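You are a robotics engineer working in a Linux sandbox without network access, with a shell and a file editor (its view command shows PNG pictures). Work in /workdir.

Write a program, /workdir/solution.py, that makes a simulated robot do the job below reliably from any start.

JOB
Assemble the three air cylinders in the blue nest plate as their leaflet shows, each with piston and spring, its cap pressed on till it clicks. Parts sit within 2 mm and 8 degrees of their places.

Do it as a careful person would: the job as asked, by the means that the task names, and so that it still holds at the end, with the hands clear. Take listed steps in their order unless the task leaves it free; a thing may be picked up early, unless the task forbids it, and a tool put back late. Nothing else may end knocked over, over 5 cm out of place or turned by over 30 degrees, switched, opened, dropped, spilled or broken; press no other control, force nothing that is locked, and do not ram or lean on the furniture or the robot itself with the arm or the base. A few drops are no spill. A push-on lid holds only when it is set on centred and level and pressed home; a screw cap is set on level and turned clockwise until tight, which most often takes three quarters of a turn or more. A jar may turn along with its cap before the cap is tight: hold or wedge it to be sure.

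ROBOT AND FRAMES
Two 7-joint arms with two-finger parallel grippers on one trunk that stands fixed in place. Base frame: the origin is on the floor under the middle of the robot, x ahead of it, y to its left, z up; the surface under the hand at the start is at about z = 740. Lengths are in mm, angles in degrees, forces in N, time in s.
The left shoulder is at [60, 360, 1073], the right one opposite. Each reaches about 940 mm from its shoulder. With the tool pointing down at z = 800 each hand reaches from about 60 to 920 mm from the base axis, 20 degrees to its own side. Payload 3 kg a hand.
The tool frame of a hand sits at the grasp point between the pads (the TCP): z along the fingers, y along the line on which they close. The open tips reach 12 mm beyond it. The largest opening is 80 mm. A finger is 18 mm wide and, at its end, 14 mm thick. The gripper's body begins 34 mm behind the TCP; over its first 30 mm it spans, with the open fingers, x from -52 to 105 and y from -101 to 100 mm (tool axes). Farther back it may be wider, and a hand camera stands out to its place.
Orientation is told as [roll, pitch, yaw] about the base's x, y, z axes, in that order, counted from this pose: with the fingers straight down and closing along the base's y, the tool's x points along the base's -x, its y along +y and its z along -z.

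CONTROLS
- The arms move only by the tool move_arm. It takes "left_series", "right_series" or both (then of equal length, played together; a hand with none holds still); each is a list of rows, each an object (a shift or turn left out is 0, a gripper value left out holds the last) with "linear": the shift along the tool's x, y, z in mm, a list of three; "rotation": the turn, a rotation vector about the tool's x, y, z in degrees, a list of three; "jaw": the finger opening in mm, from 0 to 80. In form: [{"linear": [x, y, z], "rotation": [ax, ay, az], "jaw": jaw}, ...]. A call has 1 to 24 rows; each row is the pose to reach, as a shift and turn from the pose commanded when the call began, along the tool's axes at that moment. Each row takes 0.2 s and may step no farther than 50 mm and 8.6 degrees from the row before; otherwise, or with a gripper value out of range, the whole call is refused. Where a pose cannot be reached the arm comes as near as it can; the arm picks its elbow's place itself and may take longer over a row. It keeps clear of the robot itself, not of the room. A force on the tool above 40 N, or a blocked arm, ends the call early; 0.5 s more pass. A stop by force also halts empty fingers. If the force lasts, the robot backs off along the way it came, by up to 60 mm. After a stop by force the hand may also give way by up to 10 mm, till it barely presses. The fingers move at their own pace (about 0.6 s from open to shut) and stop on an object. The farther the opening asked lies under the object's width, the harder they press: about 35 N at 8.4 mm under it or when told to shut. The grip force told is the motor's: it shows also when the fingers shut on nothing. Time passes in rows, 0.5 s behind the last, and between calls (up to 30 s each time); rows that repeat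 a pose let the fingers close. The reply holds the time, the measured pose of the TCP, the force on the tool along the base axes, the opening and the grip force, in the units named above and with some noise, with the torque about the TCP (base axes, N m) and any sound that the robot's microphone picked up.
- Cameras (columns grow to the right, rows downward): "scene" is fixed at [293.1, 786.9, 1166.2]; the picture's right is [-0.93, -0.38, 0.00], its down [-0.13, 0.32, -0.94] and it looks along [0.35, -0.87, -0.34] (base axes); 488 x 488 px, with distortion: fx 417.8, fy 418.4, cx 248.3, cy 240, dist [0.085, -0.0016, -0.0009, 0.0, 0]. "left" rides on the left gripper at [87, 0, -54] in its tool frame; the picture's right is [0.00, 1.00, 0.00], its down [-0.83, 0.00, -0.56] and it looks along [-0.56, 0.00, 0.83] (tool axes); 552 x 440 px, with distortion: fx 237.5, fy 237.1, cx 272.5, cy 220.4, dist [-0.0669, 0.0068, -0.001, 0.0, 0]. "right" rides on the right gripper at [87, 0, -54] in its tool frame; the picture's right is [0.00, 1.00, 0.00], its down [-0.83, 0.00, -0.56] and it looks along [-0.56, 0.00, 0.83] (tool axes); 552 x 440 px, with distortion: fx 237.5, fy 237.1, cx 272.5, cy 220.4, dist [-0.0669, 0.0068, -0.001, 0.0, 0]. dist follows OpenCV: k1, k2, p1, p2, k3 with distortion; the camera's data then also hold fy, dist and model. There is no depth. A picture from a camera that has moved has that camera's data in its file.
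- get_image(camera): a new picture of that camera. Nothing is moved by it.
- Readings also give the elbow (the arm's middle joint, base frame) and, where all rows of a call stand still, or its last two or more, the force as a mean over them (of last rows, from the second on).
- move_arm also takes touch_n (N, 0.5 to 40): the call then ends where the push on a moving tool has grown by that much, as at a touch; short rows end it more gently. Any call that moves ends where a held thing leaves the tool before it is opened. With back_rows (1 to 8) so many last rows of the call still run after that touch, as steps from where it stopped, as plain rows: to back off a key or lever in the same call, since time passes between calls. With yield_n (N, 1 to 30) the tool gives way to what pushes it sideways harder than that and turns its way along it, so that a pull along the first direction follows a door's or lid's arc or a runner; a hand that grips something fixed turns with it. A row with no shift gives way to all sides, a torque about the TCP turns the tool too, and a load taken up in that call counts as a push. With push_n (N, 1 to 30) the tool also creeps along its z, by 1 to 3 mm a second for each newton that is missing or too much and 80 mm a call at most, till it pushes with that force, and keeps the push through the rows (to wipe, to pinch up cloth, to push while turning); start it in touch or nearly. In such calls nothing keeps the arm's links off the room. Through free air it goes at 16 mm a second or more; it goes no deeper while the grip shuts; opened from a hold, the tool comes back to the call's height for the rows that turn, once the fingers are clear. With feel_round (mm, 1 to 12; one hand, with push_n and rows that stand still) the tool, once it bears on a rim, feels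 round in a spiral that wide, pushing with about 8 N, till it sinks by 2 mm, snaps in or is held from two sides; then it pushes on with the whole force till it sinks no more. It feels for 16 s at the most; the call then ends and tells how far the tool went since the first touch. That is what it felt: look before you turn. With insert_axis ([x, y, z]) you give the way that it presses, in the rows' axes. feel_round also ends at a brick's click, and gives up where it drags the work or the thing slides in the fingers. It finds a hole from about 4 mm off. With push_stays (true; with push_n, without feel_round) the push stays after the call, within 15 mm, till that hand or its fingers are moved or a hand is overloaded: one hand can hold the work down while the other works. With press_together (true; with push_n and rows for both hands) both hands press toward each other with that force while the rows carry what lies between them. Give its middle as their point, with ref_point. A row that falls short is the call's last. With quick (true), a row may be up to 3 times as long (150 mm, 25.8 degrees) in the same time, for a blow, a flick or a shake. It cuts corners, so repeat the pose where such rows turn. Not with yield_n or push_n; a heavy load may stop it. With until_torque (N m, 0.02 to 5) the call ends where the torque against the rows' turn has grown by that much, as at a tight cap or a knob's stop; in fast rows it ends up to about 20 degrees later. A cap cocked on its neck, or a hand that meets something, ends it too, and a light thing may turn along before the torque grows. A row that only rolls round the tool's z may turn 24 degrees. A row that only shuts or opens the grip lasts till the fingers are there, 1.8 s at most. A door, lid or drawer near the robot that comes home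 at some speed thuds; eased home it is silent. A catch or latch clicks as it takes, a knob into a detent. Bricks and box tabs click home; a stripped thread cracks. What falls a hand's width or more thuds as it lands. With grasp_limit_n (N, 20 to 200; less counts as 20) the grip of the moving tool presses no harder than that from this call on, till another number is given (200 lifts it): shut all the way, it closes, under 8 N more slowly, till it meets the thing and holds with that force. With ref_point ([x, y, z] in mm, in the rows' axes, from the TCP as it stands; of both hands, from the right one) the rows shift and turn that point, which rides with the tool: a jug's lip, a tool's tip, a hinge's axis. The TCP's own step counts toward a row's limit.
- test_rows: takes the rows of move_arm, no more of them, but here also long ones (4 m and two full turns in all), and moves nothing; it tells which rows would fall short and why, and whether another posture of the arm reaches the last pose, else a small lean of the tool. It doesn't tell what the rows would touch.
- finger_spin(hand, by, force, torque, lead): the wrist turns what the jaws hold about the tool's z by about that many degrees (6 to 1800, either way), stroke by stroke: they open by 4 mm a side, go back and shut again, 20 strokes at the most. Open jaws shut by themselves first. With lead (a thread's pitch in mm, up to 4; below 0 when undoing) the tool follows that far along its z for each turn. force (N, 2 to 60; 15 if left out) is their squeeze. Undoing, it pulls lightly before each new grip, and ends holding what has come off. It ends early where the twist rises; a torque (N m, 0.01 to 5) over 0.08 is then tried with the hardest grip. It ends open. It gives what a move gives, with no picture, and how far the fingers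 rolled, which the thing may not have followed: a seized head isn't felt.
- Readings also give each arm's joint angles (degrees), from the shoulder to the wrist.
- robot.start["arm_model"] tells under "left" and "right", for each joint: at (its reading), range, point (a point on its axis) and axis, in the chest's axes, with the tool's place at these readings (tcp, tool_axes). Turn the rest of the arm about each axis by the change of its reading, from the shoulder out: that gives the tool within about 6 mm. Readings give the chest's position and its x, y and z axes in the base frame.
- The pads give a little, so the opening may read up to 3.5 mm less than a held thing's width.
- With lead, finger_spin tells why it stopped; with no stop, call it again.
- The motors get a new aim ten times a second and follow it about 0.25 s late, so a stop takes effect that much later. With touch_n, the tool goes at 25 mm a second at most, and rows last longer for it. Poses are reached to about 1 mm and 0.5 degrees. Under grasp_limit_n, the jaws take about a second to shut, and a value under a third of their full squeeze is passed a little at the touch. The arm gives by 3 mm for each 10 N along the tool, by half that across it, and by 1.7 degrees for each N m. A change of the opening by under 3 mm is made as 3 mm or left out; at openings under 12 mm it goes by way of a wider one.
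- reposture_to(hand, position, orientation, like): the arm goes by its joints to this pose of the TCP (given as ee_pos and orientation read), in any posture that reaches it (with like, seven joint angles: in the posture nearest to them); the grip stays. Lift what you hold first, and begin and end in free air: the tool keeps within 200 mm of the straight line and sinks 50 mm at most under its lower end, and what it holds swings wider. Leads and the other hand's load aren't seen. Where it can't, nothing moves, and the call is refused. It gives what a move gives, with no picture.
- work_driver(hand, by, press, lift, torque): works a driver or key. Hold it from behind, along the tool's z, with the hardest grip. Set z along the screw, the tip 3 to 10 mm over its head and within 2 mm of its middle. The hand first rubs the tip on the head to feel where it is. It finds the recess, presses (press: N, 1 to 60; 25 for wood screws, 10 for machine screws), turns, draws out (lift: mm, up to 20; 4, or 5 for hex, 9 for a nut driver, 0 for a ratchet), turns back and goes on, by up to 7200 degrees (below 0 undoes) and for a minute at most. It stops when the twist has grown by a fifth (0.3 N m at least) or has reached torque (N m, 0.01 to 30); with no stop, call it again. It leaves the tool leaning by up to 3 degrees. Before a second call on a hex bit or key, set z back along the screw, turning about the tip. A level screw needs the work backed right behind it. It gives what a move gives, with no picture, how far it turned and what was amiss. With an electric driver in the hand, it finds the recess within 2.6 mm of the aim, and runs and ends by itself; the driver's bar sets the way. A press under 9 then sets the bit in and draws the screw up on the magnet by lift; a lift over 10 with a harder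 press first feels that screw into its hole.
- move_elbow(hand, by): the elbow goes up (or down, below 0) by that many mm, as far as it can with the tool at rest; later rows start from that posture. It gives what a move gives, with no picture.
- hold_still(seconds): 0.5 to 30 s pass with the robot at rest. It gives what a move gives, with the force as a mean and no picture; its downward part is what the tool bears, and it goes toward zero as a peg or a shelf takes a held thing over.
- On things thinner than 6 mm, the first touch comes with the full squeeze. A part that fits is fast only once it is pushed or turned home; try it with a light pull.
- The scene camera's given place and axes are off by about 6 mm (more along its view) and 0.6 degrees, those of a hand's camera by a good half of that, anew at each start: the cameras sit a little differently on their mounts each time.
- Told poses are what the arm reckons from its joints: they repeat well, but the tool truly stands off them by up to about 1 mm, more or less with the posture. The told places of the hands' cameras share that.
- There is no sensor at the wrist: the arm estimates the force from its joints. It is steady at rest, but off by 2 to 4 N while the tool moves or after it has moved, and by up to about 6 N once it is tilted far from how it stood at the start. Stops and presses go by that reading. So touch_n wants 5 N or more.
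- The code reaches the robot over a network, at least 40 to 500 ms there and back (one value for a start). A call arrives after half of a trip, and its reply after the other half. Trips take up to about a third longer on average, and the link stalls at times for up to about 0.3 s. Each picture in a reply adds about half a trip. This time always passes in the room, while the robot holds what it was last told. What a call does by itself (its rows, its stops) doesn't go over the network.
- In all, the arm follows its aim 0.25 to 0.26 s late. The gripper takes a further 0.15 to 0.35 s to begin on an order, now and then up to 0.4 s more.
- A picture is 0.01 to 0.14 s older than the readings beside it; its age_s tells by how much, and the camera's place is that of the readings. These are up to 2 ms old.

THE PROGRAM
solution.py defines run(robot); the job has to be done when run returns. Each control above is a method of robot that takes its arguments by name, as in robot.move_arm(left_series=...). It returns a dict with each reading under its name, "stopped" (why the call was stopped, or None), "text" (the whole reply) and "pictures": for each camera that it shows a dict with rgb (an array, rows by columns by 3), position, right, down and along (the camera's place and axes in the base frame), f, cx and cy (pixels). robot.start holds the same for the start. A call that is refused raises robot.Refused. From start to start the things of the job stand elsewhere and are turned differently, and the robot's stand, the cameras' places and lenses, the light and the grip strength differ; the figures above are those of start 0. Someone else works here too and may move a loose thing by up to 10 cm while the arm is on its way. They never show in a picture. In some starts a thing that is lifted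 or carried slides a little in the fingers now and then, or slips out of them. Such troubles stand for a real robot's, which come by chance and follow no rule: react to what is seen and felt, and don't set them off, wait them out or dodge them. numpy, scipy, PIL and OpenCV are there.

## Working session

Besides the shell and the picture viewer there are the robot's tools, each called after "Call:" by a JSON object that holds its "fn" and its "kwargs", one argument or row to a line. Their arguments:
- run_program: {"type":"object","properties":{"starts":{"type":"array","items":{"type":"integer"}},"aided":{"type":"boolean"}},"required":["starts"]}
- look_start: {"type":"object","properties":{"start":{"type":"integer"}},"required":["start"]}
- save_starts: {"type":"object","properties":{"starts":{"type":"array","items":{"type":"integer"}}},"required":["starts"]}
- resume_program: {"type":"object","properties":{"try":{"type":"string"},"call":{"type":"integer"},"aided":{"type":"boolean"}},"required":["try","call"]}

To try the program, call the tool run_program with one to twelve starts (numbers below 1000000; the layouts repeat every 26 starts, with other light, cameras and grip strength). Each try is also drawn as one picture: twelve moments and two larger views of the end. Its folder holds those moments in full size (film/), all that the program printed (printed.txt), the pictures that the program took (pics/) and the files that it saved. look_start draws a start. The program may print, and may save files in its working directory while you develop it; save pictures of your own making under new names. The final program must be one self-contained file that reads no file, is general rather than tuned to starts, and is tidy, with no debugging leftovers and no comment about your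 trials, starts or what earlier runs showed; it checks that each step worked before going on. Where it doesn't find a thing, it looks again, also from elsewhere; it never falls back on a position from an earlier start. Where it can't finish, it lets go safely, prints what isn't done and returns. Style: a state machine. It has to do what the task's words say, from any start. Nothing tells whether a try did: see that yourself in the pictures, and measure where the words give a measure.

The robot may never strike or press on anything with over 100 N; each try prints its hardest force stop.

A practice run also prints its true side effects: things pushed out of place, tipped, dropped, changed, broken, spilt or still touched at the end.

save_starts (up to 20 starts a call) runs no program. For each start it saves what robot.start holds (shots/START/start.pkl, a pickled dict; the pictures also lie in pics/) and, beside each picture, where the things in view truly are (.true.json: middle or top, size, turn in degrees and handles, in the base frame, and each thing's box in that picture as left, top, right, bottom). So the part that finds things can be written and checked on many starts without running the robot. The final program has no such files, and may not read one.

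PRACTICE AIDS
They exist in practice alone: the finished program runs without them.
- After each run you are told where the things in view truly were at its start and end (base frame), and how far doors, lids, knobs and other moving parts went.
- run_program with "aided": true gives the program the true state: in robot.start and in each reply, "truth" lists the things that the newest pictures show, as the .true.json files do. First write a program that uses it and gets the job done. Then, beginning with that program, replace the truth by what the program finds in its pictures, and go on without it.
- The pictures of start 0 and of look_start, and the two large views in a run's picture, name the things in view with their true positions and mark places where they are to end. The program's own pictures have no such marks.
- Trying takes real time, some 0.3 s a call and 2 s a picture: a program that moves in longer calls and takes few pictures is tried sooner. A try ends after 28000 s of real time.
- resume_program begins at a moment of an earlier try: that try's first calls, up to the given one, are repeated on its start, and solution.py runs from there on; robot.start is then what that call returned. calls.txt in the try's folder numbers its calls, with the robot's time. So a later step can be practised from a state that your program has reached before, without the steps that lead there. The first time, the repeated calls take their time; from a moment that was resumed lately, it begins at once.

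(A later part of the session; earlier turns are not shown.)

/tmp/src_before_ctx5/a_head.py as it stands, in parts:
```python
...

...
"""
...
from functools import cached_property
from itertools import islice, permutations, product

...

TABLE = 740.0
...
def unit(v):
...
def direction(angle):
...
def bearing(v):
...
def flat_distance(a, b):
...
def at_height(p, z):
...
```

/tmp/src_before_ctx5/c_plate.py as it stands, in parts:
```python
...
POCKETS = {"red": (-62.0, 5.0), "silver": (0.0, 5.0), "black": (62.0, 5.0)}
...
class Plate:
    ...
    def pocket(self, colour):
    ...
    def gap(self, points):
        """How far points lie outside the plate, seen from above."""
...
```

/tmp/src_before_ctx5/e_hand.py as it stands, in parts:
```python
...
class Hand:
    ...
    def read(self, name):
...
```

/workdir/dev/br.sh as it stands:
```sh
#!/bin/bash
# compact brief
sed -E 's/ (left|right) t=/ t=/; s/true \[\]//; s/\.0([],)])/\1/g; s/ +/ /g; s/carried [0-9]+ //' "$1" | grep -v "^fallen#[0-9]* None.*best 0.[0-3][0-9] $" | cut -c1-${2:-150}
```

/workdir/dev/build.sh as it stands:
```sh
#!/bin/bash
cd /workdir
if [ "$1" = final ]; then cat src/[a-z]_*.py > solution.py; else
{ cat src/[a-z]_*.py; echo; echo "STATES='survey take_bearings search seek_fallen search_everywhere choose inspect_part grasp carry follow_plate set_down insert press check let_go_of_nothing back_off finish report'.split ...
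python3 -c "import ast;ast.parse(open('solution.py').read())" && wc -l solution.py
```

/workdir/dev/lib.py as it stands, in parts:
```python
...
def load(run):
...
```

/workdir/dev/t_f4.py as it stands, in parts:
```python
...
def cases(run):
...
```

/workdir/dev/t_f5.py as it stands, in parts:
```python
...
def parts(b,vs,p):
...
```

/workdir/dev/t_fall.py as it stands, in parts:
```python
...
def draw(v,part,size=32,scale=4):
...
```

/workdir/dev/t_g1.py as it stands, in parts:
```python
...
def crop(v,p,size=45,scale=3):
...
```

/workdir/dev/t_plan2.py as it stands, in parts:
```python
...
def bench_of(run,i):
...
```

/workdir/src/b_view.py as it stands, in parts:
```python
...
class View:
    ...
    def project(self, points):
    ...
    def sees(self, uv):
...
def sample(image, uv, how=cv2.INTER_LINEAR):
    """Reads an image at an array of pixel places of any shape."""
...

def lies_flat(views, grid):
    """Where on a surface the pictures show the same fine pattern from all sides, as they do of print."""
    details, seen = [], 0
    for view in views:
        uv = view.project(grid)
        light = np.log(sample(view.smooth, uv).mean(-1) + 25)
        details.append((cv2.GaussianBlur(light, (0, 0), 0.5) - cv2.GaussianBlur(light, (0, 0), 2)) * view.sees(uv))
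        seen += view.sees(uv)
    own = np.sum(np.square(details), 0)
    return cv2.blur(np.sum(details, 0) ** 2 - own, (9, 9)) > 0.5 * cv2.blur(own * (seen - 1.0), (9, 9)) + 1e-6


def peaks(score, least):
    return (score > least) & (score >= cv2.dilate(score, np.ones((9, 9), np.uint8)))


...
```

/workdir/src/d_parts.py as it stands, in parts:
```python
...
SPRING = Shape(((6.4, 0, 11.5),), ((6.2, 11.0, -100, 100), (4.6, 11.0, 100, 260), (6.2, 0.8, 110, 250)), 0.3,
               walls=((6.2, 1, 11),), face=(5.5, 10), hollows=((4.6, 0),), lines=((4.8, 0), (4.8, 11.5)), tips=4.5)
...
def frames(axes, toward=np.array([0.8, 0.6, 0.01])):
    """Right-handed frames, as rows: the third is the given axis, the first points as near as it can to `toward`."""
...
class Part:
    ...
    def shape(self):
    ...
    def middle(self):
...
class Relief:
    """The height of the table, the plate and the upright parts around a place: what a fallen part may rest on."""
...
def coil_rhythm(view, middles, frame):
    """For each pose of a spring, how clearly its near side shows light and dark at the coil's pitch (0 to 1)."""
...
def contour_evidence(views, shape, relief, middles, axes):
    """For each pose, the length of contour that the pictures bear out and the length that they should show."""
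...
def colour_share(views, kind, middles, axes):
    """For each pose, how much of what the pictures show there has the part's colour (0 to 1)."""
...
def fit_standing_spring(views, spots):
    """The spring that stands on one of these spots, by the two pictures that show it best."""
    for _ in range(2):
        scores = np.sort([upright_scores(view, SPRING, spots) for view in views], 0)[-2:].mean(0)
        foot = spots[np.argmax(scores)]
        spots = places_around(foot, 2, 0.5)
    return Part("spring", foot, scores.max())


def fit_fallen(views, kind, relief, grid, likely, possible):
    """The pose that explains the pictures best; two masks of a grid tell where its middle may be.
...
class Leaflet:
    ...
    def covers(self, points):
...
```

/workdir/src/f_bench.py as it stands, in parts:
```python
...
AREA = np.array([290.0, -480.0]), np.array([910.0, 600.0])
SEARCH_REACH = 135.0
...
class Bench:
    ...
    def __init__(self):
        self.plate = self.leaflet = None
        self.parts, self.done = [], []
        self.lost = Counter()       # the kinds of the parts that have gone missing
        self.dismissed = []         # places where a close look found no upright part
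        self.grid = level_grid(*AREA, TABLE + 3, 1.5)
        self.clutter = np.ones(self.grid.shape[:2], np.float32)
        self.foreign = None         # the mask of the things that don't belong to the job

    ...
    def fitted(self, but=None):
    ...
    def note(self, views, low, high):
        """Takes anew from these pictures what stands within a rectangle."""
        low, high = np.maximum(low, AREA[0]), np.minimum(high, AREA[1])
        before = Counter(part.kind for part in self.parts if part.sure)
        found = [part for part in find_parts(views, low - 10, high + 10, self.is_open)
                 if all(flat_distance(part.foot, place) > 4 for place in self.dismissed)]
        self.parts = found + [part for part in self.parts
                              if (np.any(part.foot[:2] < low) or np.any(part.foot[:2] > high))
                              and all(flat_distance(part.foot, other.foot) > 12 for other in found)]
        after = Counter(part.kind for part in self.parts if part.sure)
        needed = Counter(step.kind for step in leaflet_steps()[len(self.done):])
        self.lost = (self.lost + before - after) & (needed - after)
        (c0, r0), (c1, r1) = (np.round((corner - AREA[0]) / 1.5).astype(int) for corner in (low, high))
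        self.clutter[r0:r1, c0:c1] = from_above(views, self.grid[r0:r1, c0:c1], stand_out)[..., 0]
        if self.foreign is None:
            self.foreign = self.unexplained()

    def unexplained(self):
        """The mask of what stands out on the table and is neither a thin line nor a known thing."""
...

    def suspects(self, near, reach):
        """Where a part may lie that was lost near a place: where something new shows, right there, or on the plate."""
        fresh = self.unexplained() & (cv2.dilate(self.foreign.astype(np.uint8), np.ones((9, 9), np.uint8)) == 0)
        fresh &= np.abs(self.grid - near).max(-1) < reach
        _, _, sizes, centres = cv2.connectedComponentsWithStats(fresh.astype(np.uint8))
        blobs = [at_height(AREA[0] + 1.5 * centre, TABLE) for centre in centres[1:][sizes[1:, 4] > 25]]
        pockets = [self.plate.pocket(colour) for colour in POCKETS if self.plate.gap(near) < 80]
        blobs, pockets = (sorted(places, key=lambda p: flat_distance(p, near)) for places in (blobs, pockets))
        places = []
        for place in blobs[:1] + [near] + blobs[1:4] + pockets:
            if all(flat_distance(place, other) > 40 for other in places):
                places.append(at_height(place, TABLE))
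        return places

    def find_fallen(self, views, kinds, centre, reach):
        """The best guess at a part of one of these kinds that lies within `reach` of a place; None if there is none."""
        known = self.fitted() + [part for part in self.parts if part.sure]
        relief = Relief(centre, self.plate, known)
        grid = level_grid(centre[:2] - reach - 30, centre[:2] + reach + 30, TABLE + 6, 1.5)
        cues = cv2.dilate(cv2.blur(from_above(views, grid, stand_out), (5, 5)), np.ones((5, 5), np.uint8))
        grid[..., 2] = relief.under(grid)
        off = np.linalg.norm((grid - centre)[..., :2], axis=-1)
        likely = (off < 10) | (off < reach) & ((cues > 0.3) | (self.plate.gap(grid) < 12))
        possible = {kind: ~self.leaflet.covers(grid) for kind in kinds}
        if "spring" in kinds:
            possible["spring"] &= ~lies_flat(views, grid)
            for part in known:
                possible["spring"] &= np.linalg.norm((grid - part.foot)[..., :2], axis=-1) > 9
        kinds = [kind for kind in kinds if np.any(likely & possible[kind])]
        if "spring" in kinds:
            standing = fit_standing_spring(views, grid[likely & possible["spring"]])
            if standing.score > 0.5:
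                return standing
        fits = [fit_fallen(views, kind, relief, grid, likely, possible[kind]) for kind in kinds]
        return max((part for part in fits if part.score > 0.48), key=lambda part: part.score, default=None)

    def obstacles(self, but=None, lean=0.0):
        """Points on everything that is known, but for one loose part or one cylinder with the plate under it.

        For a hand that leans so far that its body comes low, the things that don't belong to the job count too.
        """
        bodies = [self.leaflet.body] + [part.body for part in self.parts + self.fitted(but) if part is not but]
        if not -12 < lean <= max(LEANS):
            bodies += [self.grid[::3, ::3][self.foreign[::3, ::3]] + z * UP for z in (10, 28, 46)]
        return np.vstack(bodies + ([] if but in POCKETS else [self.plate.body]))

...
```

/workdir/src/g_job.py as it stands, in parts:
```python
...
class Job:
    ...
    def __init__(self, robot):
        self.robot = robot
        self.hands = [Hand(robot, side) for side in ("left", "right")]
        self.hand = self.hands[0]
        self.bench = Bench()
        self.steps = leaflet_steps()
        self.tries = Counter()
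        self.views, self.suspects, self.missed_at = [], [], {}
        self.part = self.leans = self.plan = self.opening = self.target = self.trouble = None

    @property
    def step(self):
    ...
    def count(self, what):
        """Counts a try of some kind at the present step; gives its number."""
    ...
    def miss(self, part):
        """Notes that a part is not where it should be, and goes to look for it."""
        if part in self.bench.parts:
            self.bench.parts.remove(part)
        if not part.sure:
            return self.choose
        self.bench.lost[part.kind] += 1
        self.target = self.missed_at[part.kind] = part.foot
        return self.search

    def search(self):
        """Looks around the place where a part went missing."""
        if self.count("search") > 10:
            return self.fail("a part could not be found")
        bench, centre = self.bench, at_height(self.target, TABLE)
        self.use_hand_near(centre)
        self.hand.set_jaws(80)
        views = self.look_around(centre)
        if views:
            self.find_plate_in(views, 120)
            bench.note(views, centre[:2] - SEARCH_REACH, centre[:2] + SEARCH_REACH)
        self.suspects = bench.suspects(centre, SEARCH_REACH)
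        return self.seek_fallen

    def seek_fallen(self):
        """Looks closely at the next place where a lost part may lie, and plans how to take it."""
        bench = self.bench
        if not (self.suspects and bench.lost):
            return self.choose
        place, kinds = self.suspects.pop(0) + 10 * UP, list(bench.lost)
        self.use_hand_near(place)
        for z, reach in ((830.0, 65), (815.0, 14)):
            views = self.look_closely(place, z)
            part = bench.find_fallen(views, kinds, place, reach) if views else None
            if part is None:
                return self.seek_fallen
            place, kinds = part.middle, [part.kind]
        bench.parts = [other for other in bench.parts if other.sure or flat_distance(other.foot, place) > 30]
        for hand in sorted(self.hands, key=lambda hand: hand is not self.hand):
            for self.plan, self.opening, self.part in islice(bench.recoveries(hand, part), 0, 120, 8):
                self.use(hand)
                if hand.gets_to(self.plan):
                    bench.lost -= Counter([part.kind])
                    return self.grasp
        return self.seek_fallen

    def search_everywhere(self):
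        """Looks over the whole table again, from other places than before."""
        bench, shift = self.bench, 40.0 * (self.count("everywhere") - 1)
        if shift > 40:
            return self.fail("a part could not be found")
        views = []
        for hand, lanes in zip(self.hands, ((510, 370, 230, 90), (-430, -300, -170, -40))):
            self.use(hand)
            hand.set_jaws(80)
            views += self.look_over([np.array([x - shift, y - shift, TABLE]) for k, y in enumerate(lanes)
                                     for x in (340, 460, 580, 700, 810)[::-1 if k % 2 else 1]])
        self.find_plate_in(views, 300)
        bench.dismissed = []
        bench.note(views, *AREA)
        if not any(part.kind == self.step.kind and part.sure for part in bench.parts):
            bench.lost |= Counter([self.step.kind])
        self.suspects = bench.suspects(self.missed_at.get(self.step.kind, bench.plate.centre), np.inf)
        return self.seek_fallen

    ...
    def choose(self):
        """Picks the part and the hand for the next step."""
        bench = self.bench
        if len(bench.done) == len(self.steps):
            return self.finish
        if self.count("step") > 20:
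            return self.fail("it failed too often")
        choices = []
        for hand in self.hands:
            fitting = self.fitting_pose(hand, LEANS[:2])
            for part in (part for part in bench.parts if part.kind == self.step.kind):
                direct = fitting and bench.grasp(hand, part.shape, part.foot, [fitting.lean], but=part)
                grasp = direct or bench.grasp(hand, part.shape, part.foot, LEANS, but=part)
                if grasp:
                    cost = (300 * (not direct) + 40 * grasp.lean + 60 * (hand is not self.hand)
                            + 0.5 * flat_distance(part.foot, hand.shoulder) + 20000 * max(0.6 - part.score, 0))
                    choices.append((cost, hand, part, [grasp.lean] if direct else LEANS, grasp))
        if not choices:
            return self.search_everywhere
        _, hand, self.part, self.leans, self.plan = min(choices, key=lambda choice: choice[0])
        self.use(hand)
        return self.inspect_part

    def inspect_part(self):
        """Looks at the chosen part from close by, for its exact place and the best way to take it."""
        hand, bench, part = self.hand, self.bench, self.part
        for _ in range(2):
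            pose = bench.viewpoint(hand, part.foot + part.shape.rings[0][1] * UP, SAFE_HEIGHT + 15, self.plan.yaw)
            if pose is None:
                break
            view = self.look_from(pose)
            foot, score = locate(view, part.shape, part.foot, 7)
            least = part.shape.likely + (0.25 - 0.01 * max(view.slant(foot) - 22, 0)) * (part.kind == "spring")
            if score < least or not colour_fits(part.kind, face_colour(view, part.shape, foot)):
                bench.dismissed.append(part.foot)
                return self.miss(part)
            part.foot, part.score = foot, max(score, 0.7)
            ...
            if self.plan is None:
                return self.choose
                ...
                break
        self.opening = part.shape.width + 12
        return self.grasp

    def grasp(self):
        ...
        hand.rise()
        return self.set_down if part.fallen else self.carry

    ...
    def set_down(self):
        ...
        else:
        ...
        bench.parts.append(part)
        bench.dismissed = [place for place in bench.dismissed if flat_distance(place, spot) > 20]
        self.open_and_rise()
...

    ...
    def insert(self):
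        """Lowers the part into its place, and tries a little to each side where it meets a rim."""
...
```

View /tmp/s.png

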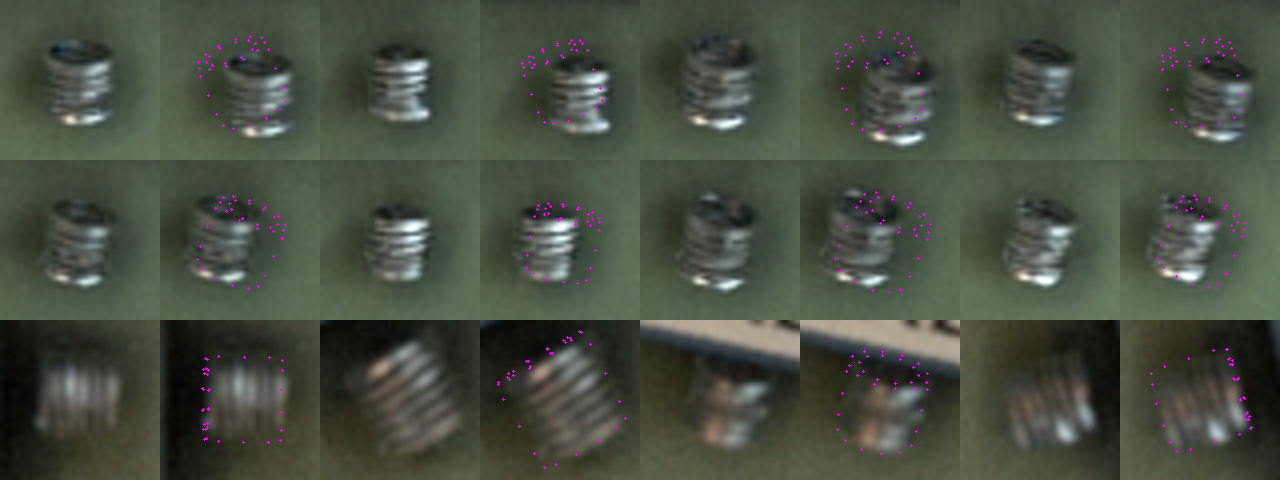

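```bash
cd /workdir; cat > /tmp/a.py <<'E'
import sys; sys.path.insert(0,'dev')
from t_plan2 import *
from t_g1 import crop
rows=[]
for run,ids,pt in (('018_start2',(348,399),(782,366,746.4)),):
  b0,_,_=bench_of(run,45)
  for i,b,vs,f,ls in cases(run):
    if i in ids:
        rel=Relief(f['centre'],b.plate,b.fitted())
        M=np.array([np.array(pt)+[dx,dy,0] for dx in np.arange(-2,2.1,.5) for dy in np.arange(-2,2.1,.5) for a in range(-20,21,5)])
        A=np.array([direction(a) for dx in np.arange(-2,2.1,.5) for dy in np.arange(-2,2.1,.5) for a in range(-20,21,5)])
        bo,sh=contour_evidence(vs,SPRING,rel,M,A); k=np.argmax(bo/sh); print(M[k],bearing(A[k]),bo[k]/sh[k])
        p=Part('spring',M[k]-5.75*A[k],1,A[k])
        for v in vs:
            fr=frames(p.axis[None],unit(v.eye-p.middle)[None]); print('  rhythm',coil_rhythm(v,p.middle[None],fr),np.divide(*contour_evidence([v],SPRING,rel,p.middle[None],p.axis[None])),colour_share([v,v],'spring',p.middle[None],p.axis[None]), np.degrees(np.arccos(unit(v.eye-p.middle)@p.axis)))
        rows.append(np.hstack([np.hstack([crop(v,pt,20,4),draw(v,p,20,4)]) for v in vs]))
cv2.imwrite('/tmp/s.png',np.vstack(rows))
E
python3 /tmp/a.py
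```

```text
[781.5 365.  746.4] -10.0 0.35182786933405763
  rhythm [0.36] [0.4] [1.] 112.46953381459177
  rhythm [0.36] [0.4] [1.] 106.72817064851263
  rhythm [0.25] [0.27] [1.] 117.69308809069163
  rhythm [0.18] [0.32] [1.] 111.94352111241265
[783.  368.  746.4] -20.0 0.33040189906034695
  rhythm [0.36] [0.27] [1.] 111.11630757780267
  rhythm [0.36] [0.32] [1.] 106.82603856405393
  rhythm [0.49] [0.36] [1.] 116.76590052856841
  rhythm [0.38] [0.37] [1.] 111.28093349103949
```

View /tmp/s.png

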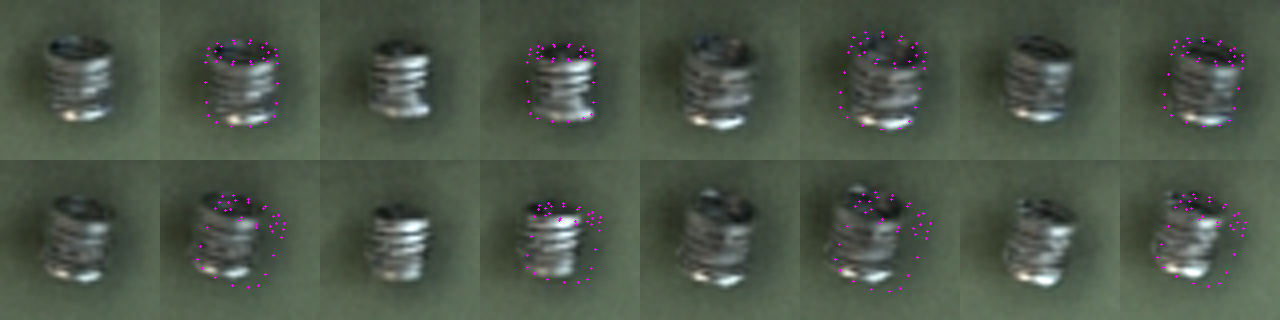

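```bash
cd /workdir; python3 - <<'E'
def sub(f,a,b,n=1):
    s=open(f).read(); assert s.count(a)>=1,(f,a); assert n==0 or s.count(a)==n,(f,a,s.count(a)); open(f,'w').write(s.replace(a,b))
g='src/g_job.py'; f='src/f_bench.py'; d='src/d_parts.py'; b='src/b_view.py'; a='src/a_head.py'
s=open(b).read(); i=s.index('def lies_flat'); j=s.index('def peaks')
open(b,'w').write(s[:i]+'''def lies_flat(views, grid):
    """Where on a surface the pictures show the same fine pattern from different sides, as they do of print."""
    pictures = []
    for view in views:
        uv = view.project(grid)
        light = np.log(sample(view.smooth, uv).mean(-1) + 25)
        detail = cv2.GaussianBlur(light, (0, 0), 0.5) - cv2.GaussianBlur(light, (0, 0), 2)
        pictures.append((detail, view.sees(uv), unit(view.eye - grid)))
    likeness = np.zeros(grid.shape[:2])
    for (a, a_sees, a_sight), (b, b_sees, b_sight) in combinations(pictures, 2):
        likeness += (4 * a * b - a * a - b * b) * a_sees * b_sees * (np.sum(a_sight * b_sight, -1) < 0.97)
    return cv2.blur(likeness, (9, 9)) > 1e-6


'''+s[j:])
sub(a,'import islice,','import combinations, islice,')
s=open(f).read(); i=s.index('        possible = {kind'); j=s.index('    def obstacles')
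open(f,'w').write(s[:i]+'''        fits = []
        for kind in kinds:
            possible = ~self.leaflet.covers(grid)
            if kind == "spring":
                possible &= ~lies_flat(views, grid)
                for part in known:
                    possible &= np.linalg.norm((grid - part.foot)[..., :2], axis=-1) > 9
            if np.any(likely & possible):
                standing = kind == "spring" and fit_standing_spring(views, grid[likely & possible])
                fits.append(standing or fit_fallen(views, kind, relief, grid, likely, possible))
        fits = [part for part in fits
                if part.score > (0.36 if part.kind == "spring" and self.lies_apart(part.middle) else 0.48)]
        return max(fits, key=lambda part: part.score, default=None)

    def lies_apart(self, point):
        """Whether a place is well away from the plate and from the things that don't belong to the job."""
        gaps = np.linalg.norm((self.grid[self.foreign] - point)[:, :2], axis=1)
        return min(self.plate.gap(point), gaps.min(initial=np.inf)) > 15

'''+s[j:])
sub(d,'''by the two pictures that show it best."""''','''by the two pictures that show it best; None if there is none."""''')
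sub(d,'''    return Part("spring", foot, scores.max())''','''    return Part("spring", foot, scores.max()) if scores.max() > 0.5 else None''')

# dismissed by kind
sub(f,'self.dismissed = []         # places where a close look found no upright part','self.dismissed = []         # the parts that a close look did not bear out')
sub(f,'if all(flat_distance(part.foot, place) > 4 for place in self.dismissed)]','if not any(part.kind == other.kind and flat_distance(part.foot, other.foot) < 4\n                            for other in self.dismissed)]')
sub(g,'bench.dismissed.append(part.foot)','bench.dismissed.append(part)')
sub(g,'bench.dismissed = [place for place in bench.dismissed if flat_distance(place, spot) > 20]','bench.dismissed = [other for other in bench.dismissed if flat_distance(other.foot, spot) > 20]')
# all miss places
sub(g,'self.views, self.suspects, self.missed_at = [], [], {}','self.views, self.suspects, self.missed = [], [], []')
sub(g,'''        self.target = self.missed_at[part.kind] = part.foot
''','''        self.missed.append(part)
''')
sub(g,'at_height(self.target, TABLE)\n        self.use_hand_near','at_height(self.missed[-1].foot, TABLE)\n        self.use_hand_near')
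sub(g,'self.suspects = bench.suspects(centre, SEARCH_REACH)','self.suspects = bench.suspects([centre], SEARCH_REACH)')
sub(g,'''        self.suspects = bench.suspects(self.missed_at.get(self.step.kind, bench.plate.centre), np.inf)
''','''        places = [part.foot for part in self.missed[::-1] if part.kind in bench.lost]
        self.suspects = bench.suspects(places[:3] + [bench.plate.centre], np.inf)
''')
s=open(f).read(); i=s.index('    def suspects'); j=s.index('    def find_fallen')
open(f,'w').write(s[:i]+'''    def suspects(self, losses, reach):
        """Where a part may lie that was lost at one of some places: where something new shows, or right there."""
        fresh = self.unexplained() & (cv2.dilate(self.foreign.astype(np.uint8), np.ones((9, 9), np.uint8)) == 0)
        fresh &= np.abs(self.grid - losses[0]).max(-1) < reach
        _, _, sizes, centres = cv2.connectedComponentsWithStats(fresh.astype(np.uint8))
        blobs = [at_height(AREA[0] + 1.5 * centre, TABLE) for centre in centres[1:][sizes[1:, 4] > 25]]
        pockets = [self.plate.pocket(colour) for colour in POCKETS if self.plate.gap(np.array(losses)).min() < 80]
        blobs, pockets = (sorted(places, key=lambda p: flat_distance(p, losses[0])) for places in (blobs, pockets))
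        places = []
        for place in blobs[:1] + losses + blobs[1:4] + pockets:
            if all(flat_distance(place, other) > 40 for other in places):
                places.append(at_height(place, TABLE))
        return places

'''+s[j:])
# recovery always via set-down
sub(g,'''                    bench.lost -= Counter([part.kind])
                    return self.grasp''','''                    bench.lost -= Counter([part.kind])
                    self.recovering = True
                    return self.grasp''')
sub(g,'''        self.opening = part.shape.width + 12
        return self.grasp''','''        self.opening, self.recovering = part.shape.width + 12, False
        return self.grasp''')
sub(g,'return self.set_down if part.fallen else self.carry','return self.set_down if self.recovering else self.carry')
sub(g,'''self.target = self.trouble = None
''','''self.target = self.trouble = None
        self.recovering = False
''')
sub(g,'''        if not choices:
            return self.search_everywhere
''','''        if not choices:
            hemmed_in = [part for part in bench.parts if part.kind == self.step.kind and part.sure]
            if not hemmed_in:
                return self.search_everywhere
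            bench.parts.remove(hemmed_in[0])
            bench.lost[self.step.kind] += 1
            self.suspects = [hemmed_in[0].foot]
            return self.seek_fallen
''')
E
sed -n '/def lower/,/return True/p;/def grasp(self)/,/def carry/p' src/g_job.py | head -5; grep -B3 -A8 "^\[3\] grasp left t=891" runs/018_start2/printed.txt | cut -c1-200; grep -n "TOUCH" runs/01[4-8]*/printed.txt | wc -l
```

```text
    def lower(self, place, heights, tip=lambda hand: hand.foot):
        """Brings the held part's foot down to each height in turn, steering it onto the plumb line through a place.

        Gives False if something was touched on the way.
        """
[3] seek_fallen left t=854  
    fallen#191 white [644.1 486.8 747.3] tilt 101 bear -13 score 0.72 true [([645.0, 487.0, 747.0], 101, -33.0)]
    fallen#195 white [644.1 486.7 747.3] tilt 101 bear -14 score 0.72 true [([645.0, 487.0, 747.0], 101, -33.0)]
[3] grasp left t=891 yaw -14 lean 0 
[3] set_down left t=910  
    put_down [425. 210.] yaw 68 lean 0 tilt 101
      call [425.5 210.3 739.5] F [-1.1, -1.7, -0.6] w 6.5 6 stopped in row 12 (left hand): TOUCH 
[3] choose left t=926  
[3] inspect_part left t=926  white [425.5 210.3]
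    locate#197 ['white'] [432.1 211.3 740. ] d [6.5 1.1] score 0.36 slant 19
[3] search left t=930  
    plate#202 [-2.2  0.8  0.9] -1.36 support 0.98
141
```

```bash
cd /workdir; for r in runs/01[4-8]*; do awk -v r=$r '/^\[[0-9]+\] /{st=$0} /TOUCH/ && st ~ /grasp/ {print r, st, $0}' $r/printed.txt; done | sed 's/  */ /g; s/runs.//; s/stopped in//' | cut -c1-170
```

```text
018_start2 [3] grasp left t=761 yaw -12 lean 0 call [659.5 483.8 765.5] F [-1.4, -1.9, 1.7] w 14.6 6  row 4 (left hand): TOUCH 
018_start2 [3] grasp left t=827 yaw -13 lean 0 call [658.9 483.5 763.8] F [-0.5, -1.5, -1.0] w 15.0 6  row 4 (left hand): TOUCH 
```

```bash
cd /workdir; grep -n "recovering\|self.missed\|dismissed\|lies_apart\|hemmed_in" src/*.py | cut -c1-150; dev/build.sh; ls shots | head -40 | tr '\n' ' '; ls shots/2 shots/2/pics; python3 - <<'E'
import json,glob
for f in sorted(glob.glob('shots/2/pics/*.true.json'))[:1]:
    print(open(f).read()[:600])
E
```

```text
src/f_bench.py:59:        self.dismissed = []         # the parts that a close look did not bear out
src/f_bench.py:81:                            for other in self.dismissed)]
src/f_bench.py:136:                if part.score > (0.36 if part.kind == "spring" and self.lies_apart(part.middle) else 0.48)]
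src/f_bench.py:139:    def lies_apart(self, point):
src/g_job.py:19:        self.views, self.suspects, self.missed = [], [], []
src/g_job.py:21:        self.recovering = False
src/g_job.py:184:        self.missed.append(part)
src/g_job.py:191:        bench, centre = self.bench, at_height(self.missed[-1].foot, TABLE)
src/g_job.py:220:                    self.recovering = True
src/g_job.py:236:        bench.dismissed = []
src/g_job.py:240:        places = [part.foot for part in self.missed[::-1] if part.kind in bench.lost]
src/g_job.py:270:            hemmed_in = [part for part in bench.parts if part.kind == self.step.kind and part.sure]
src/g_job.py:271:            if not hemmed_in:
src/g_job.py:273:            bench.parts.remove(hemmed_in[0])
src/g_job.py:275:            self.suspects = [hemmed_in[0].foot]
src/g_job.py:292:                bench.dismissed.append(part)
src/g_job.py:300:        self.opening, self.recovering = part.shape.width + 12, False
src/g_job.py:328:        return self.set_down if self.recovering else self.carry
src/g_job.py:376:        bench.dismissed = [other for other in bench.dismissed if flat_distance(other.foot, spot) > 20]
1923 solution.py
0 1 10 11 12 14 15 16 17 18 19 2 20 21 22 23 24 25 29 4 5 6 7 8 9 shots/2:
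pics
start.pkl

shots/2/pics:
000_left.json
000_left.png
000_left.true.json
000_right.json
000_right.png
000_right.true.json
000_scene.json
000_scene.png
000_scene.true.json
{"time_s": 0.0, "things": [{"name": "blue nest plate", "centre": [659.0, 377.0, 749.0], "size": [192.0, 76.0, 18.0], "yaw": -10.0, "tilt": 0, "foot_top_z": [740.0, 758.0], "box": [250, 140, 329, 262]}, {"name": "red cylinder housing", "centre": [464.0, 139.0, 752.0], "size": [40.0, 40.0, 25.0], "yaw": 179.0, "tilt": 0, "foot_top_z": [740.0, 765.0], "box": [46, 35, 101, 84]}, {"name": "white piston", "centre": [380.0, 33.0, 759.0], "size": [20.0, 20.0, 38.0], "yaw": -110.0, "tilt": 0, "foot_top_z": [740.0, 778.0]}, {"name": "return spring", "centre": [712.0, 10.0, 746.0], "size": [13.0, 13.0, 1
```

```bash
cd /workdir; cat > /tmp/a.py <<'E'
import sys; sys.path.insert(0,'dev')
from t_plan2 import *
L=pickle.load(open('runs/018_start2/log.pkl','rb'))
seen={}
for l in L[160:200]:
    for t in l['truth'] or []: seen[t['name'],tuple(t['centre'])]=t
for k,t in seen.items():
    if flat_distance(t['centre'],[659,484])<170: print(t)
cv2.imwrite('/tmp/s.png',np.hstack([L[k]['pic']['rgb'][...,::-1] for k in (168,196)]))
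E
python3 /tmp/a.py | cut -c1-220
```

```text
{'name': 'blue nest plate', 'centre': [659.0, 377.0, 749.0], 'size': [192.0, 76.0, 18.0], 'yaw': -10.0, 'tilt': 0, 'foot_top_z': [740.0, 758.0]}
{'name': 'red cylinder housing', 'centre': [600.0, 393.0, 762.0], 'size': [40.0, 40.0, 25.0], 'yaw': -179.0, 'tilt': 0, 'foot_top_z': [750.0, 775.0]}
{'name': 'white piston', 'centre': [645.0, 487.0, 747.0], 'size': [20.0, 20.0, 38.0], 'yaw': -33.0, 'tilt': 101, 'foot_top_z': [733.0, 761.0]}
{'name': 'silver cylinder housing', 'centre': [660.0, 382.0, 762.0], 'size': [40.0, 40.0, 25.0], 'yaw': 137.0, 'tilt': 0, 'foot_top_z': [750.0, 775.0]}
{'name': 'black cylinder housing', 'centre': [721.0, 371.0, 762.0], 'size': [40.0, 40.0, 25.0], 'yaw': -60.0, 'tilt': 0, 'foot_top_z': [750.0, 775.0]}
{'name': 'solenoid coil', 'centre': [592.0, 505.0, 754.0], 'size': [22.0, 33.0, 28.0], 'yaw': -85.0, 'tilt': 0, 'foot_top_z': [740.0, 768.0]}
{'name': 'yellow coil cap', 'centre': [648.0, 505.0, 747.0], 'size': [18.0, 18.0, 14.0], 'yaw': 90.0, 'tilt': 0, 'foot_top_z': [740.0, 753.0]}
{'name': 'pressure gauge', 'centre': [713.0, 505.0, 764.0], 'size': [40.0, 40.0, 37.0], 'yaw': -90.0, 'tilt': 0, 'foot_top_z': [746.0, 783.0]}
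{'name': 'white silencer', 'centre': [713.0, 565.0, 768.0], 'size': [18.0, 21.0, 39.0], 'yaw': 90.0, 'tilt': 0, 'foot_top_z': [749.0, 788.0]}
{'name': 'yellow coil cap', 'centre': [648.0, 565.0, 747.0], 'size': [18.0, 18.0, 14.0], 'yaw': 90.0, 'tilt': 0, 'foot_top_z': [740.0, 753.0]}
{'name': 'yellow coil cap', 'centre': [649.0, 510.0, 747.0], 'size': [18.0, 18.0, 14.0], 'yaw': 89.0, 'tilt': 0, 'foot_top_z': [740.0, 753.0]}
{'name': 'white silencer', 'centre': [713.0, 625.0, 768.0], 'size': [18.0, 21.0, 39.0], 'yaw': 90.0, 'tilt': 0, 'foot_top_z': [749.0, 788.0]}
{'name': 'solenoid coil', 'centre': [592.0, 564.0, 754.0], 'size': [22.0, 33.0, 28.0], 'yaw': -102.0, 'tilt': 0, 'foot_top_z': [740.0, 768.0]}
{'name': 'solenoid coil', 'centre': [592.0, 626.0, 754.0], 'size': [22.0, 33.0, 28.0], 'yaw': -82.0, 'tilt': 0, 'foot_top_z': [740.0, 768.0]}
{'name': 'yellow coil cap', 'centre': [647.0, 510.0, 747.0], 'size': [18.0, 18.0, 14.0], 'yaw': 89.0, 'tilt': 0, 'foot_top_z': [740.0, 753.0]}
{'name': 'white piston', 'centre': [644.0, 487.0, 748.0], 'size': [20.0, 20.0, 38.0], 'yaw': -21.0, 'tilt': 100, 'foot_top_z': [734.0, 761.0]}
{'name': 'brass thumb nut', 'centre': [528.0, 565.0, 747.0], 'size': [25.0, 24.0, 15.0], 'yaw': 90.0, 'tilt': 0, 'foot_top_z': [740.0, 755.0]}
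```

View /tmp/s.png

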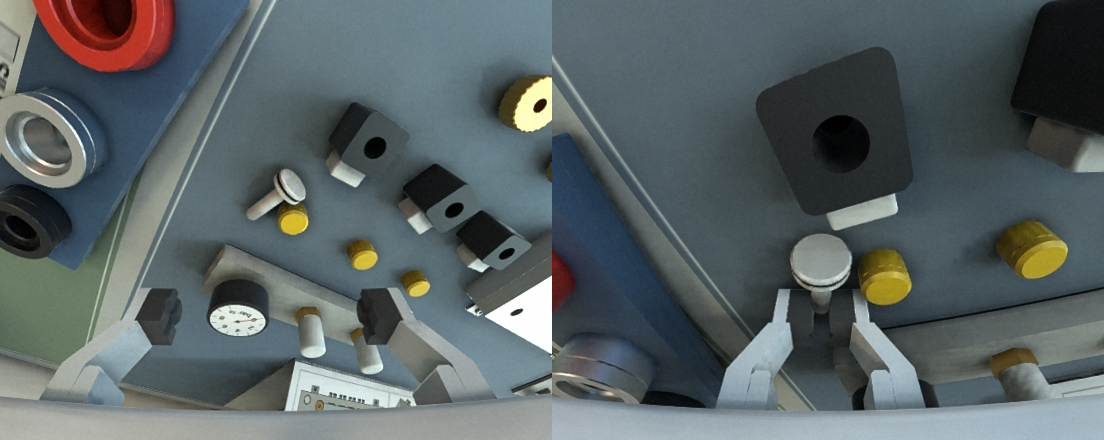

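Call:
{"fn": "run_program", "kwargs": {
  "starts": [7,9,14,21],
  "aided": true
}}

```text
start 7: the program ran to its end; ended at 661 s after 416 calls; force stops 0; side effects: none; picture: runs/019_start7/film.png
truly, at the start (base frame, mm): blue nest plate middle [567.0, 121.0, 749.0], turned -113.0 degrees; red cylinder housing middle [566.0, -65.0, 752.0], turned -130.0 degrees; white piston middle [498.0, -109.0, 759.0], turned 27.0 degrees; return spring middle [678.0, -198.0, 746.0], turned -179.0 degrees; silver cylinder housing middle [494.0, 357.0, 752.0], turned 138.0 degrees; white piston middle [686.0, 66.0, 759.0], turned -122.0 degrees; return spring middle [704.0, 122.0, 746.0], turned 52.0 degrees; black cylinder housing middle [713.0, 176.0, 752.0], turned -122.0 degrees; small brass piston middle [649.0, -31.0, 759.0], turned 24.0 degrees; return spring middle [776.0, 7.0, 746.0], turned -92.0 degrees; blue end cap middle [774.0, 283.0, 746.0], turned -133.0 degrees; blue end cap middle [718.0, -131.0, 746.0], turned -52.0 degrees; blue end cap middle [566.0, -162.0, 746.0], turned -12.0 degrees; solenoid coil middle [642.0, 455.0, 754.0], turned -85.0 degrees; yellow coil cap middle [698.0, 455.0, 747.0], turned 90.0 degrees; pressure gauge middle [763.0, 455.0, 764.0], turned -90.0 degrees
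truly, at the end (base frame, mm): blue nest plate middle [567.0, 121.0, 749.0], turned -113.0 degrees; silver cylinder housing middle [571.0, 120.0, 762.0], turned 70.0 degrees; white piston middle [572.0, 120.0, 772.0], turned -116.0 degrees; black cylinder housing middle [547.0, 62.0, 762.0], turned -158.0 degrees; small brass piston middle [547.0, 63.0, 772.0], turned 35.0 degrees; blue end cap middle [547.0, 62.0, 777.0], turned 162.0 degrees; blue end cap middle [571.0, 120.0, 777.0], turned -29.0 degrees; brass thumb nut middle [578.0, 575.0, 747.0], turned 90.0 degrees; brass thumb nut middle [578.0, 515.0, 747.0], turned 90.0 degrees; solenoid coil middle [642.0, 576.0, 754.0], turned -82.0 degrees; solenoid coil middle [642.0, 514.0, 754.0], turned -102.0 degrees; solenoid coil middle [642.0, 455.0, 754.0], turned -85.0 degrees; yellow coil cap middle [698.0, 515.0, 747.0], turned 90.0 degrees; yellow coil cap middle [698.0, 455.0, 747.0], turned 90.0 degrees
                                                       
                                                                                                                                                                                                                                                                                                                                                                                                                
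                                                                                                                                                                                                                                                                                                                                                                                                                
                                                                                                                                                                                                                                                                                                                                                                                                                
                                                                                                                                                                                                                                                                                                                                                                                                                
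                                                                                                                                                                                                                                                                                                                                                                                                                
                                                                                                                                                                                                                                                                                                                                                                                                                
[12] report left t=661   done 12 None

start 9: the program ran to its end; ended at 895 s after 430 calls; force stops 0; side effects: none; picture: runs/019_start9/film.png
truly, at the start (base frame, mm): blue nest plate middle [568.0, 78.0, 749.0], turned 175.0 degrees; red cylinder housing middle [621.0, 164.0, 752.0], turned -103.0 degrees; white piston middle [752.0, 146.0, 759.0], turned 98.0 degrees; return spring middle [771.0, 234.0, 746.0], turned -115.0 degrees; silver cylinder housing middle [707.0, 359.0, 752.0], turned 176.0 degrees; white piston middle [584.0, -113.0, 759.0], turned -47.0 degrees; return spring middle [718.0, -61.0, 746.0], turned 78.0 degrees; black cylinder housing middle [837.0, 257.0, 752.0], turned 44.0 degrees; small brass piston middle [836.0, -121.0, 759.0], turned -15.0 degrees; return spring middle [695.0, -95.0, 746.0], turned -124.0 degrees; blue end cap middle [783.0, 338.0, 746.0], turned -147.0 degrees; blue end cap middle [818.0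, 2.0, 746.0], turned 61.0 degrees; blue end cap middle [763.0, 92.0, 746.0], turned 24.0 degrees; solenoid coil middle [692.0, 456.0, 754.0], turned -85.0 degrees; brass thumb nut middle [628.0, 515.0, 747.0], turned 90.0 degrees; solenoid coil middle [692.0, 514.0, 754.0], turned -102.0 degrees
truly, at the end (base frame, mm): blue nest plate middle [568.0, 78.0, 749.0], turned 175.0 degrees; red cylinder housing middle [629.0, 69.0, 762.0], turned -151.0 degrees; white piston middle [567.0, 74.0, 772.0], turned 80.0 degrees; silver cylinder housing middle [567.0, 74.0, 762.0], turned 147.0 degrees; white piston middle [629.0, 69.0, 772.0], turned -56.0 degrees; black cylinder housing middle [506.0, 78.0, 762.0], turned 18.0 degrees; small brass piston middle [506.0, 78.0, 772.0], turned 11.0 degrees; blue end cap middle [629.0, 69.0, 777.0], turned -102.0 degrees; blue end cap middle [506.0, 78.0, 777.0], turned 104.0 degrees; blue end cap middle [567.0, 74.0, 777.0], turned 15.0 degrees; brass thumb nut middle [628.0, 575.0, 747.0], turned 90.0 degrees; brass thumb nut middle [628.0, 515.0, 747.0], turned 90.0 degrees; solenoid coil middle [692.0, 576.0, 754.0], turned -82.0 degrees; solenoid coil middle [692.0, 514.0, 754.0], turned -102.0 degrees; solenoid coil middle [692.0, 456.0, 754.0], turned -85.0 degrees
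                                                       
                                                                                                                                                                                                                                                                                                                                                                                                                
                                                                                                                                                                                                                                                                                                                                                                                                                
                                                                                                                                                                                                                                                                                                                                                                                                                
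                                                                                                                                                                                                                                                                                                                                                                                                                
                                                                                                                                                                                                                                                                                                                                                                                                                
                                                                                                                                                                                                                                                                                                                                                                                                                
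[12] report left t=895   done 12 None

start 14: the program ran to its end; ended at 869 s after 518 calls; force stops 0; side effects: none; picture: runs/019_start14/film.png
truly, at the start (base frame, mm): blue nest plate middle [543.0, -15.0, 749.0], turned -83.0 degrees; red cylinder housing middle [634.0, 187.0, 752.0], turned 160.0 degrees; white piston middle [808.0, -193.0, 759.0], turned -152.0 degrees; return spring middle [532.0, -187.0, 746.0], turned -117.0 degrees; silver cylinder housing middle [633.0, 54.0, 752.0], turned -110.0 degrees; white piston middle [700.0, 48.0, 759.0], turned -112.0 degrees; return spring middle [726.0, -379.0, 746.0], turned -133.0 degrees; black cylinder housing middle [797.0, 121.0, 752.0], turned 6.0 degrees; small brass piston middle [773.0, -233.0, 759.0], turned -41.0 degrees; return spring middle [846.0, -180.0, 746.0], turned -113.0 degrees; blue end cap middle [710.0, -38.0, 746.0], turned -169.0 degrees; blue end cap middle [647.0, -106.0, 746.0], turned 73.0 degrees; blue end cap middle [775.0, 41.0, 746.0], turned -94.0 degrees; solenoid coil middle [692.0, 356.0, 754.0], turned -85.0 degrees; yellow coil cap middle [748.0, 355.0, 747.0], turned 90.0 degrees; air cylinder leaflet middle [953.0, 70.0, 873.0], turned -88.0 degrees
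truly, at the end (base frame, mm): blue nest plate middle [543.0, -16.0, 749.0], turned -83.0 degrees; red cylinder housing middle [540.0, 46.0, 762.0], turned 143.0 degrees; white piston middle [548.0, -15.0, 772.0], turned -130.0 degrees; silver cylinder housing middle [548.0, -15.0, 762.0], turned -118.0 degrees; black cylinder housing middle [556.0, -77.0, 762.0], turned -17.0 degrees; small brass piston middle [556.0, -77.0, 772.0], turned -17.0 degrees; blue end cap middle [548.0, -15.0, 777.0], turned -140.0 degrees; blue end cap middle [540.0, 46.0, 777.0], turned 96.0 degrees; blue end cap middle [556.0, -77.0, 777.0], turned -115.0 degrees; solenoid coil middle [692.0, 476.0, 754.0], turned -82.0 degrees; solenoid coil middle [692.0, 414.0, 754.0], turned -102.0 degrees
                                                       
                                                                                                                                                                                                                                                                                                                                                                                                                
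                                                                                                                                                                                                                                                                                                                                                                                                                
                                                                                                                                                                                                                                                                                                                                                                                                                
                                                                                                                                                                                                                                                                                                                                                                                                                
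                                                                                                                                                                                                                                                                                                                                                                                                                
                                                                                                                                                                                                                                                                                                                                                                                                                
[12] report left t=869   done 12 None

start 21: the program ran to its end; ended at 809 s after 437 calls; force stops 0; side effects: none; picture: runs/019_start21/film.png
truly, at the start (base frame, mm): blue nest plate middle [591.0, 9.0, 749.0], turned -83.0 degrees; red cylinder housing middle [806.0, 63.0, 752.0], turned 65.0 degrees; white piston middle [772.0, -311.0, 759.0], turned 3.0 degrees; return spring middle [592.0, 137.0, 746.0], turned 97.0 degrees; silver cylinder housing middle [771.0, 260.0, 752.0], turned 47.0 degrees; white piston middle [461.0, 5.0, 759.0], turned -83.0 degrees; return spring middle [690.0, 164.0, 746.0], turned -27.0 degrees; black cylinder housing middle [516.0, 329.0, 752.0], turned -101.0 degrees; small brass piston middle [743.0, -30.0, 759.0], turned -103.0 degrees; return spring middle [692.0, -2.0, 746.0], turned 135.0 degrees; blue end cap middle [712.0, 46.0, 746.0], turned 96.0 degrees; blue end cap middle [574.0, -207.0,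 746.0], turned -158.0 degrees; blue end cap middle [803.0, -58.0, 746.0], turned -172.0 degrees; solenoid coil middle [642.0, 406.0, 754.0], turned -85.0 degrees; brass thumb nut middle [578.0, 465.0, 747.0], turned 90.0 degrees; solenoid coil middle [642.0, 464.0, 754.0], turned -102.0 degrees
truly, at the end (base frame, mm): blue nest plate middle [591.0, 9.0, 749.0], turned -83.0 degrees; red cylinder housing middle [589.0, 71.0, 762.0], turned 57.0 degrees; white piston middle [595.0, 9.0, 772.0], turned 34.0 degrees; silver cylinder housing middle [595.0, 9.0, 762.0], turned 32.0 degrees; white piston middle [589.0, 72.0, 772.0], turned -69.0 degrees; return spring middle [596.0, 9.0, 765.0], turned -64.0 degrees; black cylinder housing middle [603.0, -53.0, 762.0], turned -134.0 degrees; small brass piston middle [603.0, -53.0, 772.0], turned -100.0 degrees; return spring middle [603.0, -53.0, 765.0], turned 94.0 degrees; blue end cap middle [595.0, 9.0, 777.0], turned 119.0 degrees; blue end cap middle [589.0, 71.0, 777.0], turned -124.0 degrees; blue end cap middle [603.0, -53.0, 777.0], turned -145.0 degrees; brass thumb nut middle [578.0, 525.0, 747.0], turned 90.0 degrees; brass thumb nut middle [578.0, 465.0, 747.0], turned 90.0 degrees; solenoid coil middle [642.0, 526.0, 754.0], turned -82.0 degrees; solenoid coil middle [642.0, 464.0, 754.0], turned -102.0 degrees
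                                                      
                                                                                                                                                                                                                                                                                                                                                                                                                
                                                                                                                                                                                                                                                                                                                                                                                                                
                                                                                                                                                                                                                                                                                                                                                                                                                
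                                                                                                                                                                                                                                                                                                                                                                                                                
                                                                                                                                                                                                                                                                                                                                                                                                                
                                                                                                                                                                                                                                                                                                                                                                                                                
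[12] report right t=809   done 12 None
```

```bash
cd /workdir; for r in runs/019_*; do echo "== $r"; dev/br.sh $r/brief.txt 150; grep -c "snap\|click" $r/printed.txt; done
```

```text
== runs/019_start14
SLID#63 brass
[5] set_down t=373
!! Slipped grasp spring [ 725.9 -379.4 815.4] (this 60) stopped in row 5 (right hand): the held thing left the tool; the commanded pose is now the mea
[7] search t=481
fallen#82 spring [ 726.1 -378.8 745.8] tilt 0 bear 0 score 0.77 true [([726, -378, 746], 0, -91)]
fallen#86 spring [ 726.1 -378.8 745.8] tilt 0 bear 0 score 0.83 true [([726, -378, 746], 0, -91)]
[7] set_down t=544
[8] set_down t=612
!! Slipped grasp cap [774.3 40.3 806.8] (this 49) stopped in row 5 (left hand): the held thing left the tool; the commanded pose is now the measured o
[11] search t=793
carried 5617
3
== runs/019_start21
!! Slipped grasp silver [770.7 260.3 822.9] (this 60) stopped in row 6 (left hand): the held thing left the tool; the commanded pose is now the measur
[1] search t=233
carried 4886
3
== runs/019_start7
[8] follow_plate t=462
carried 6185
3
== runs/019_start9
[11] set_down t=811
carried 5504
3
```

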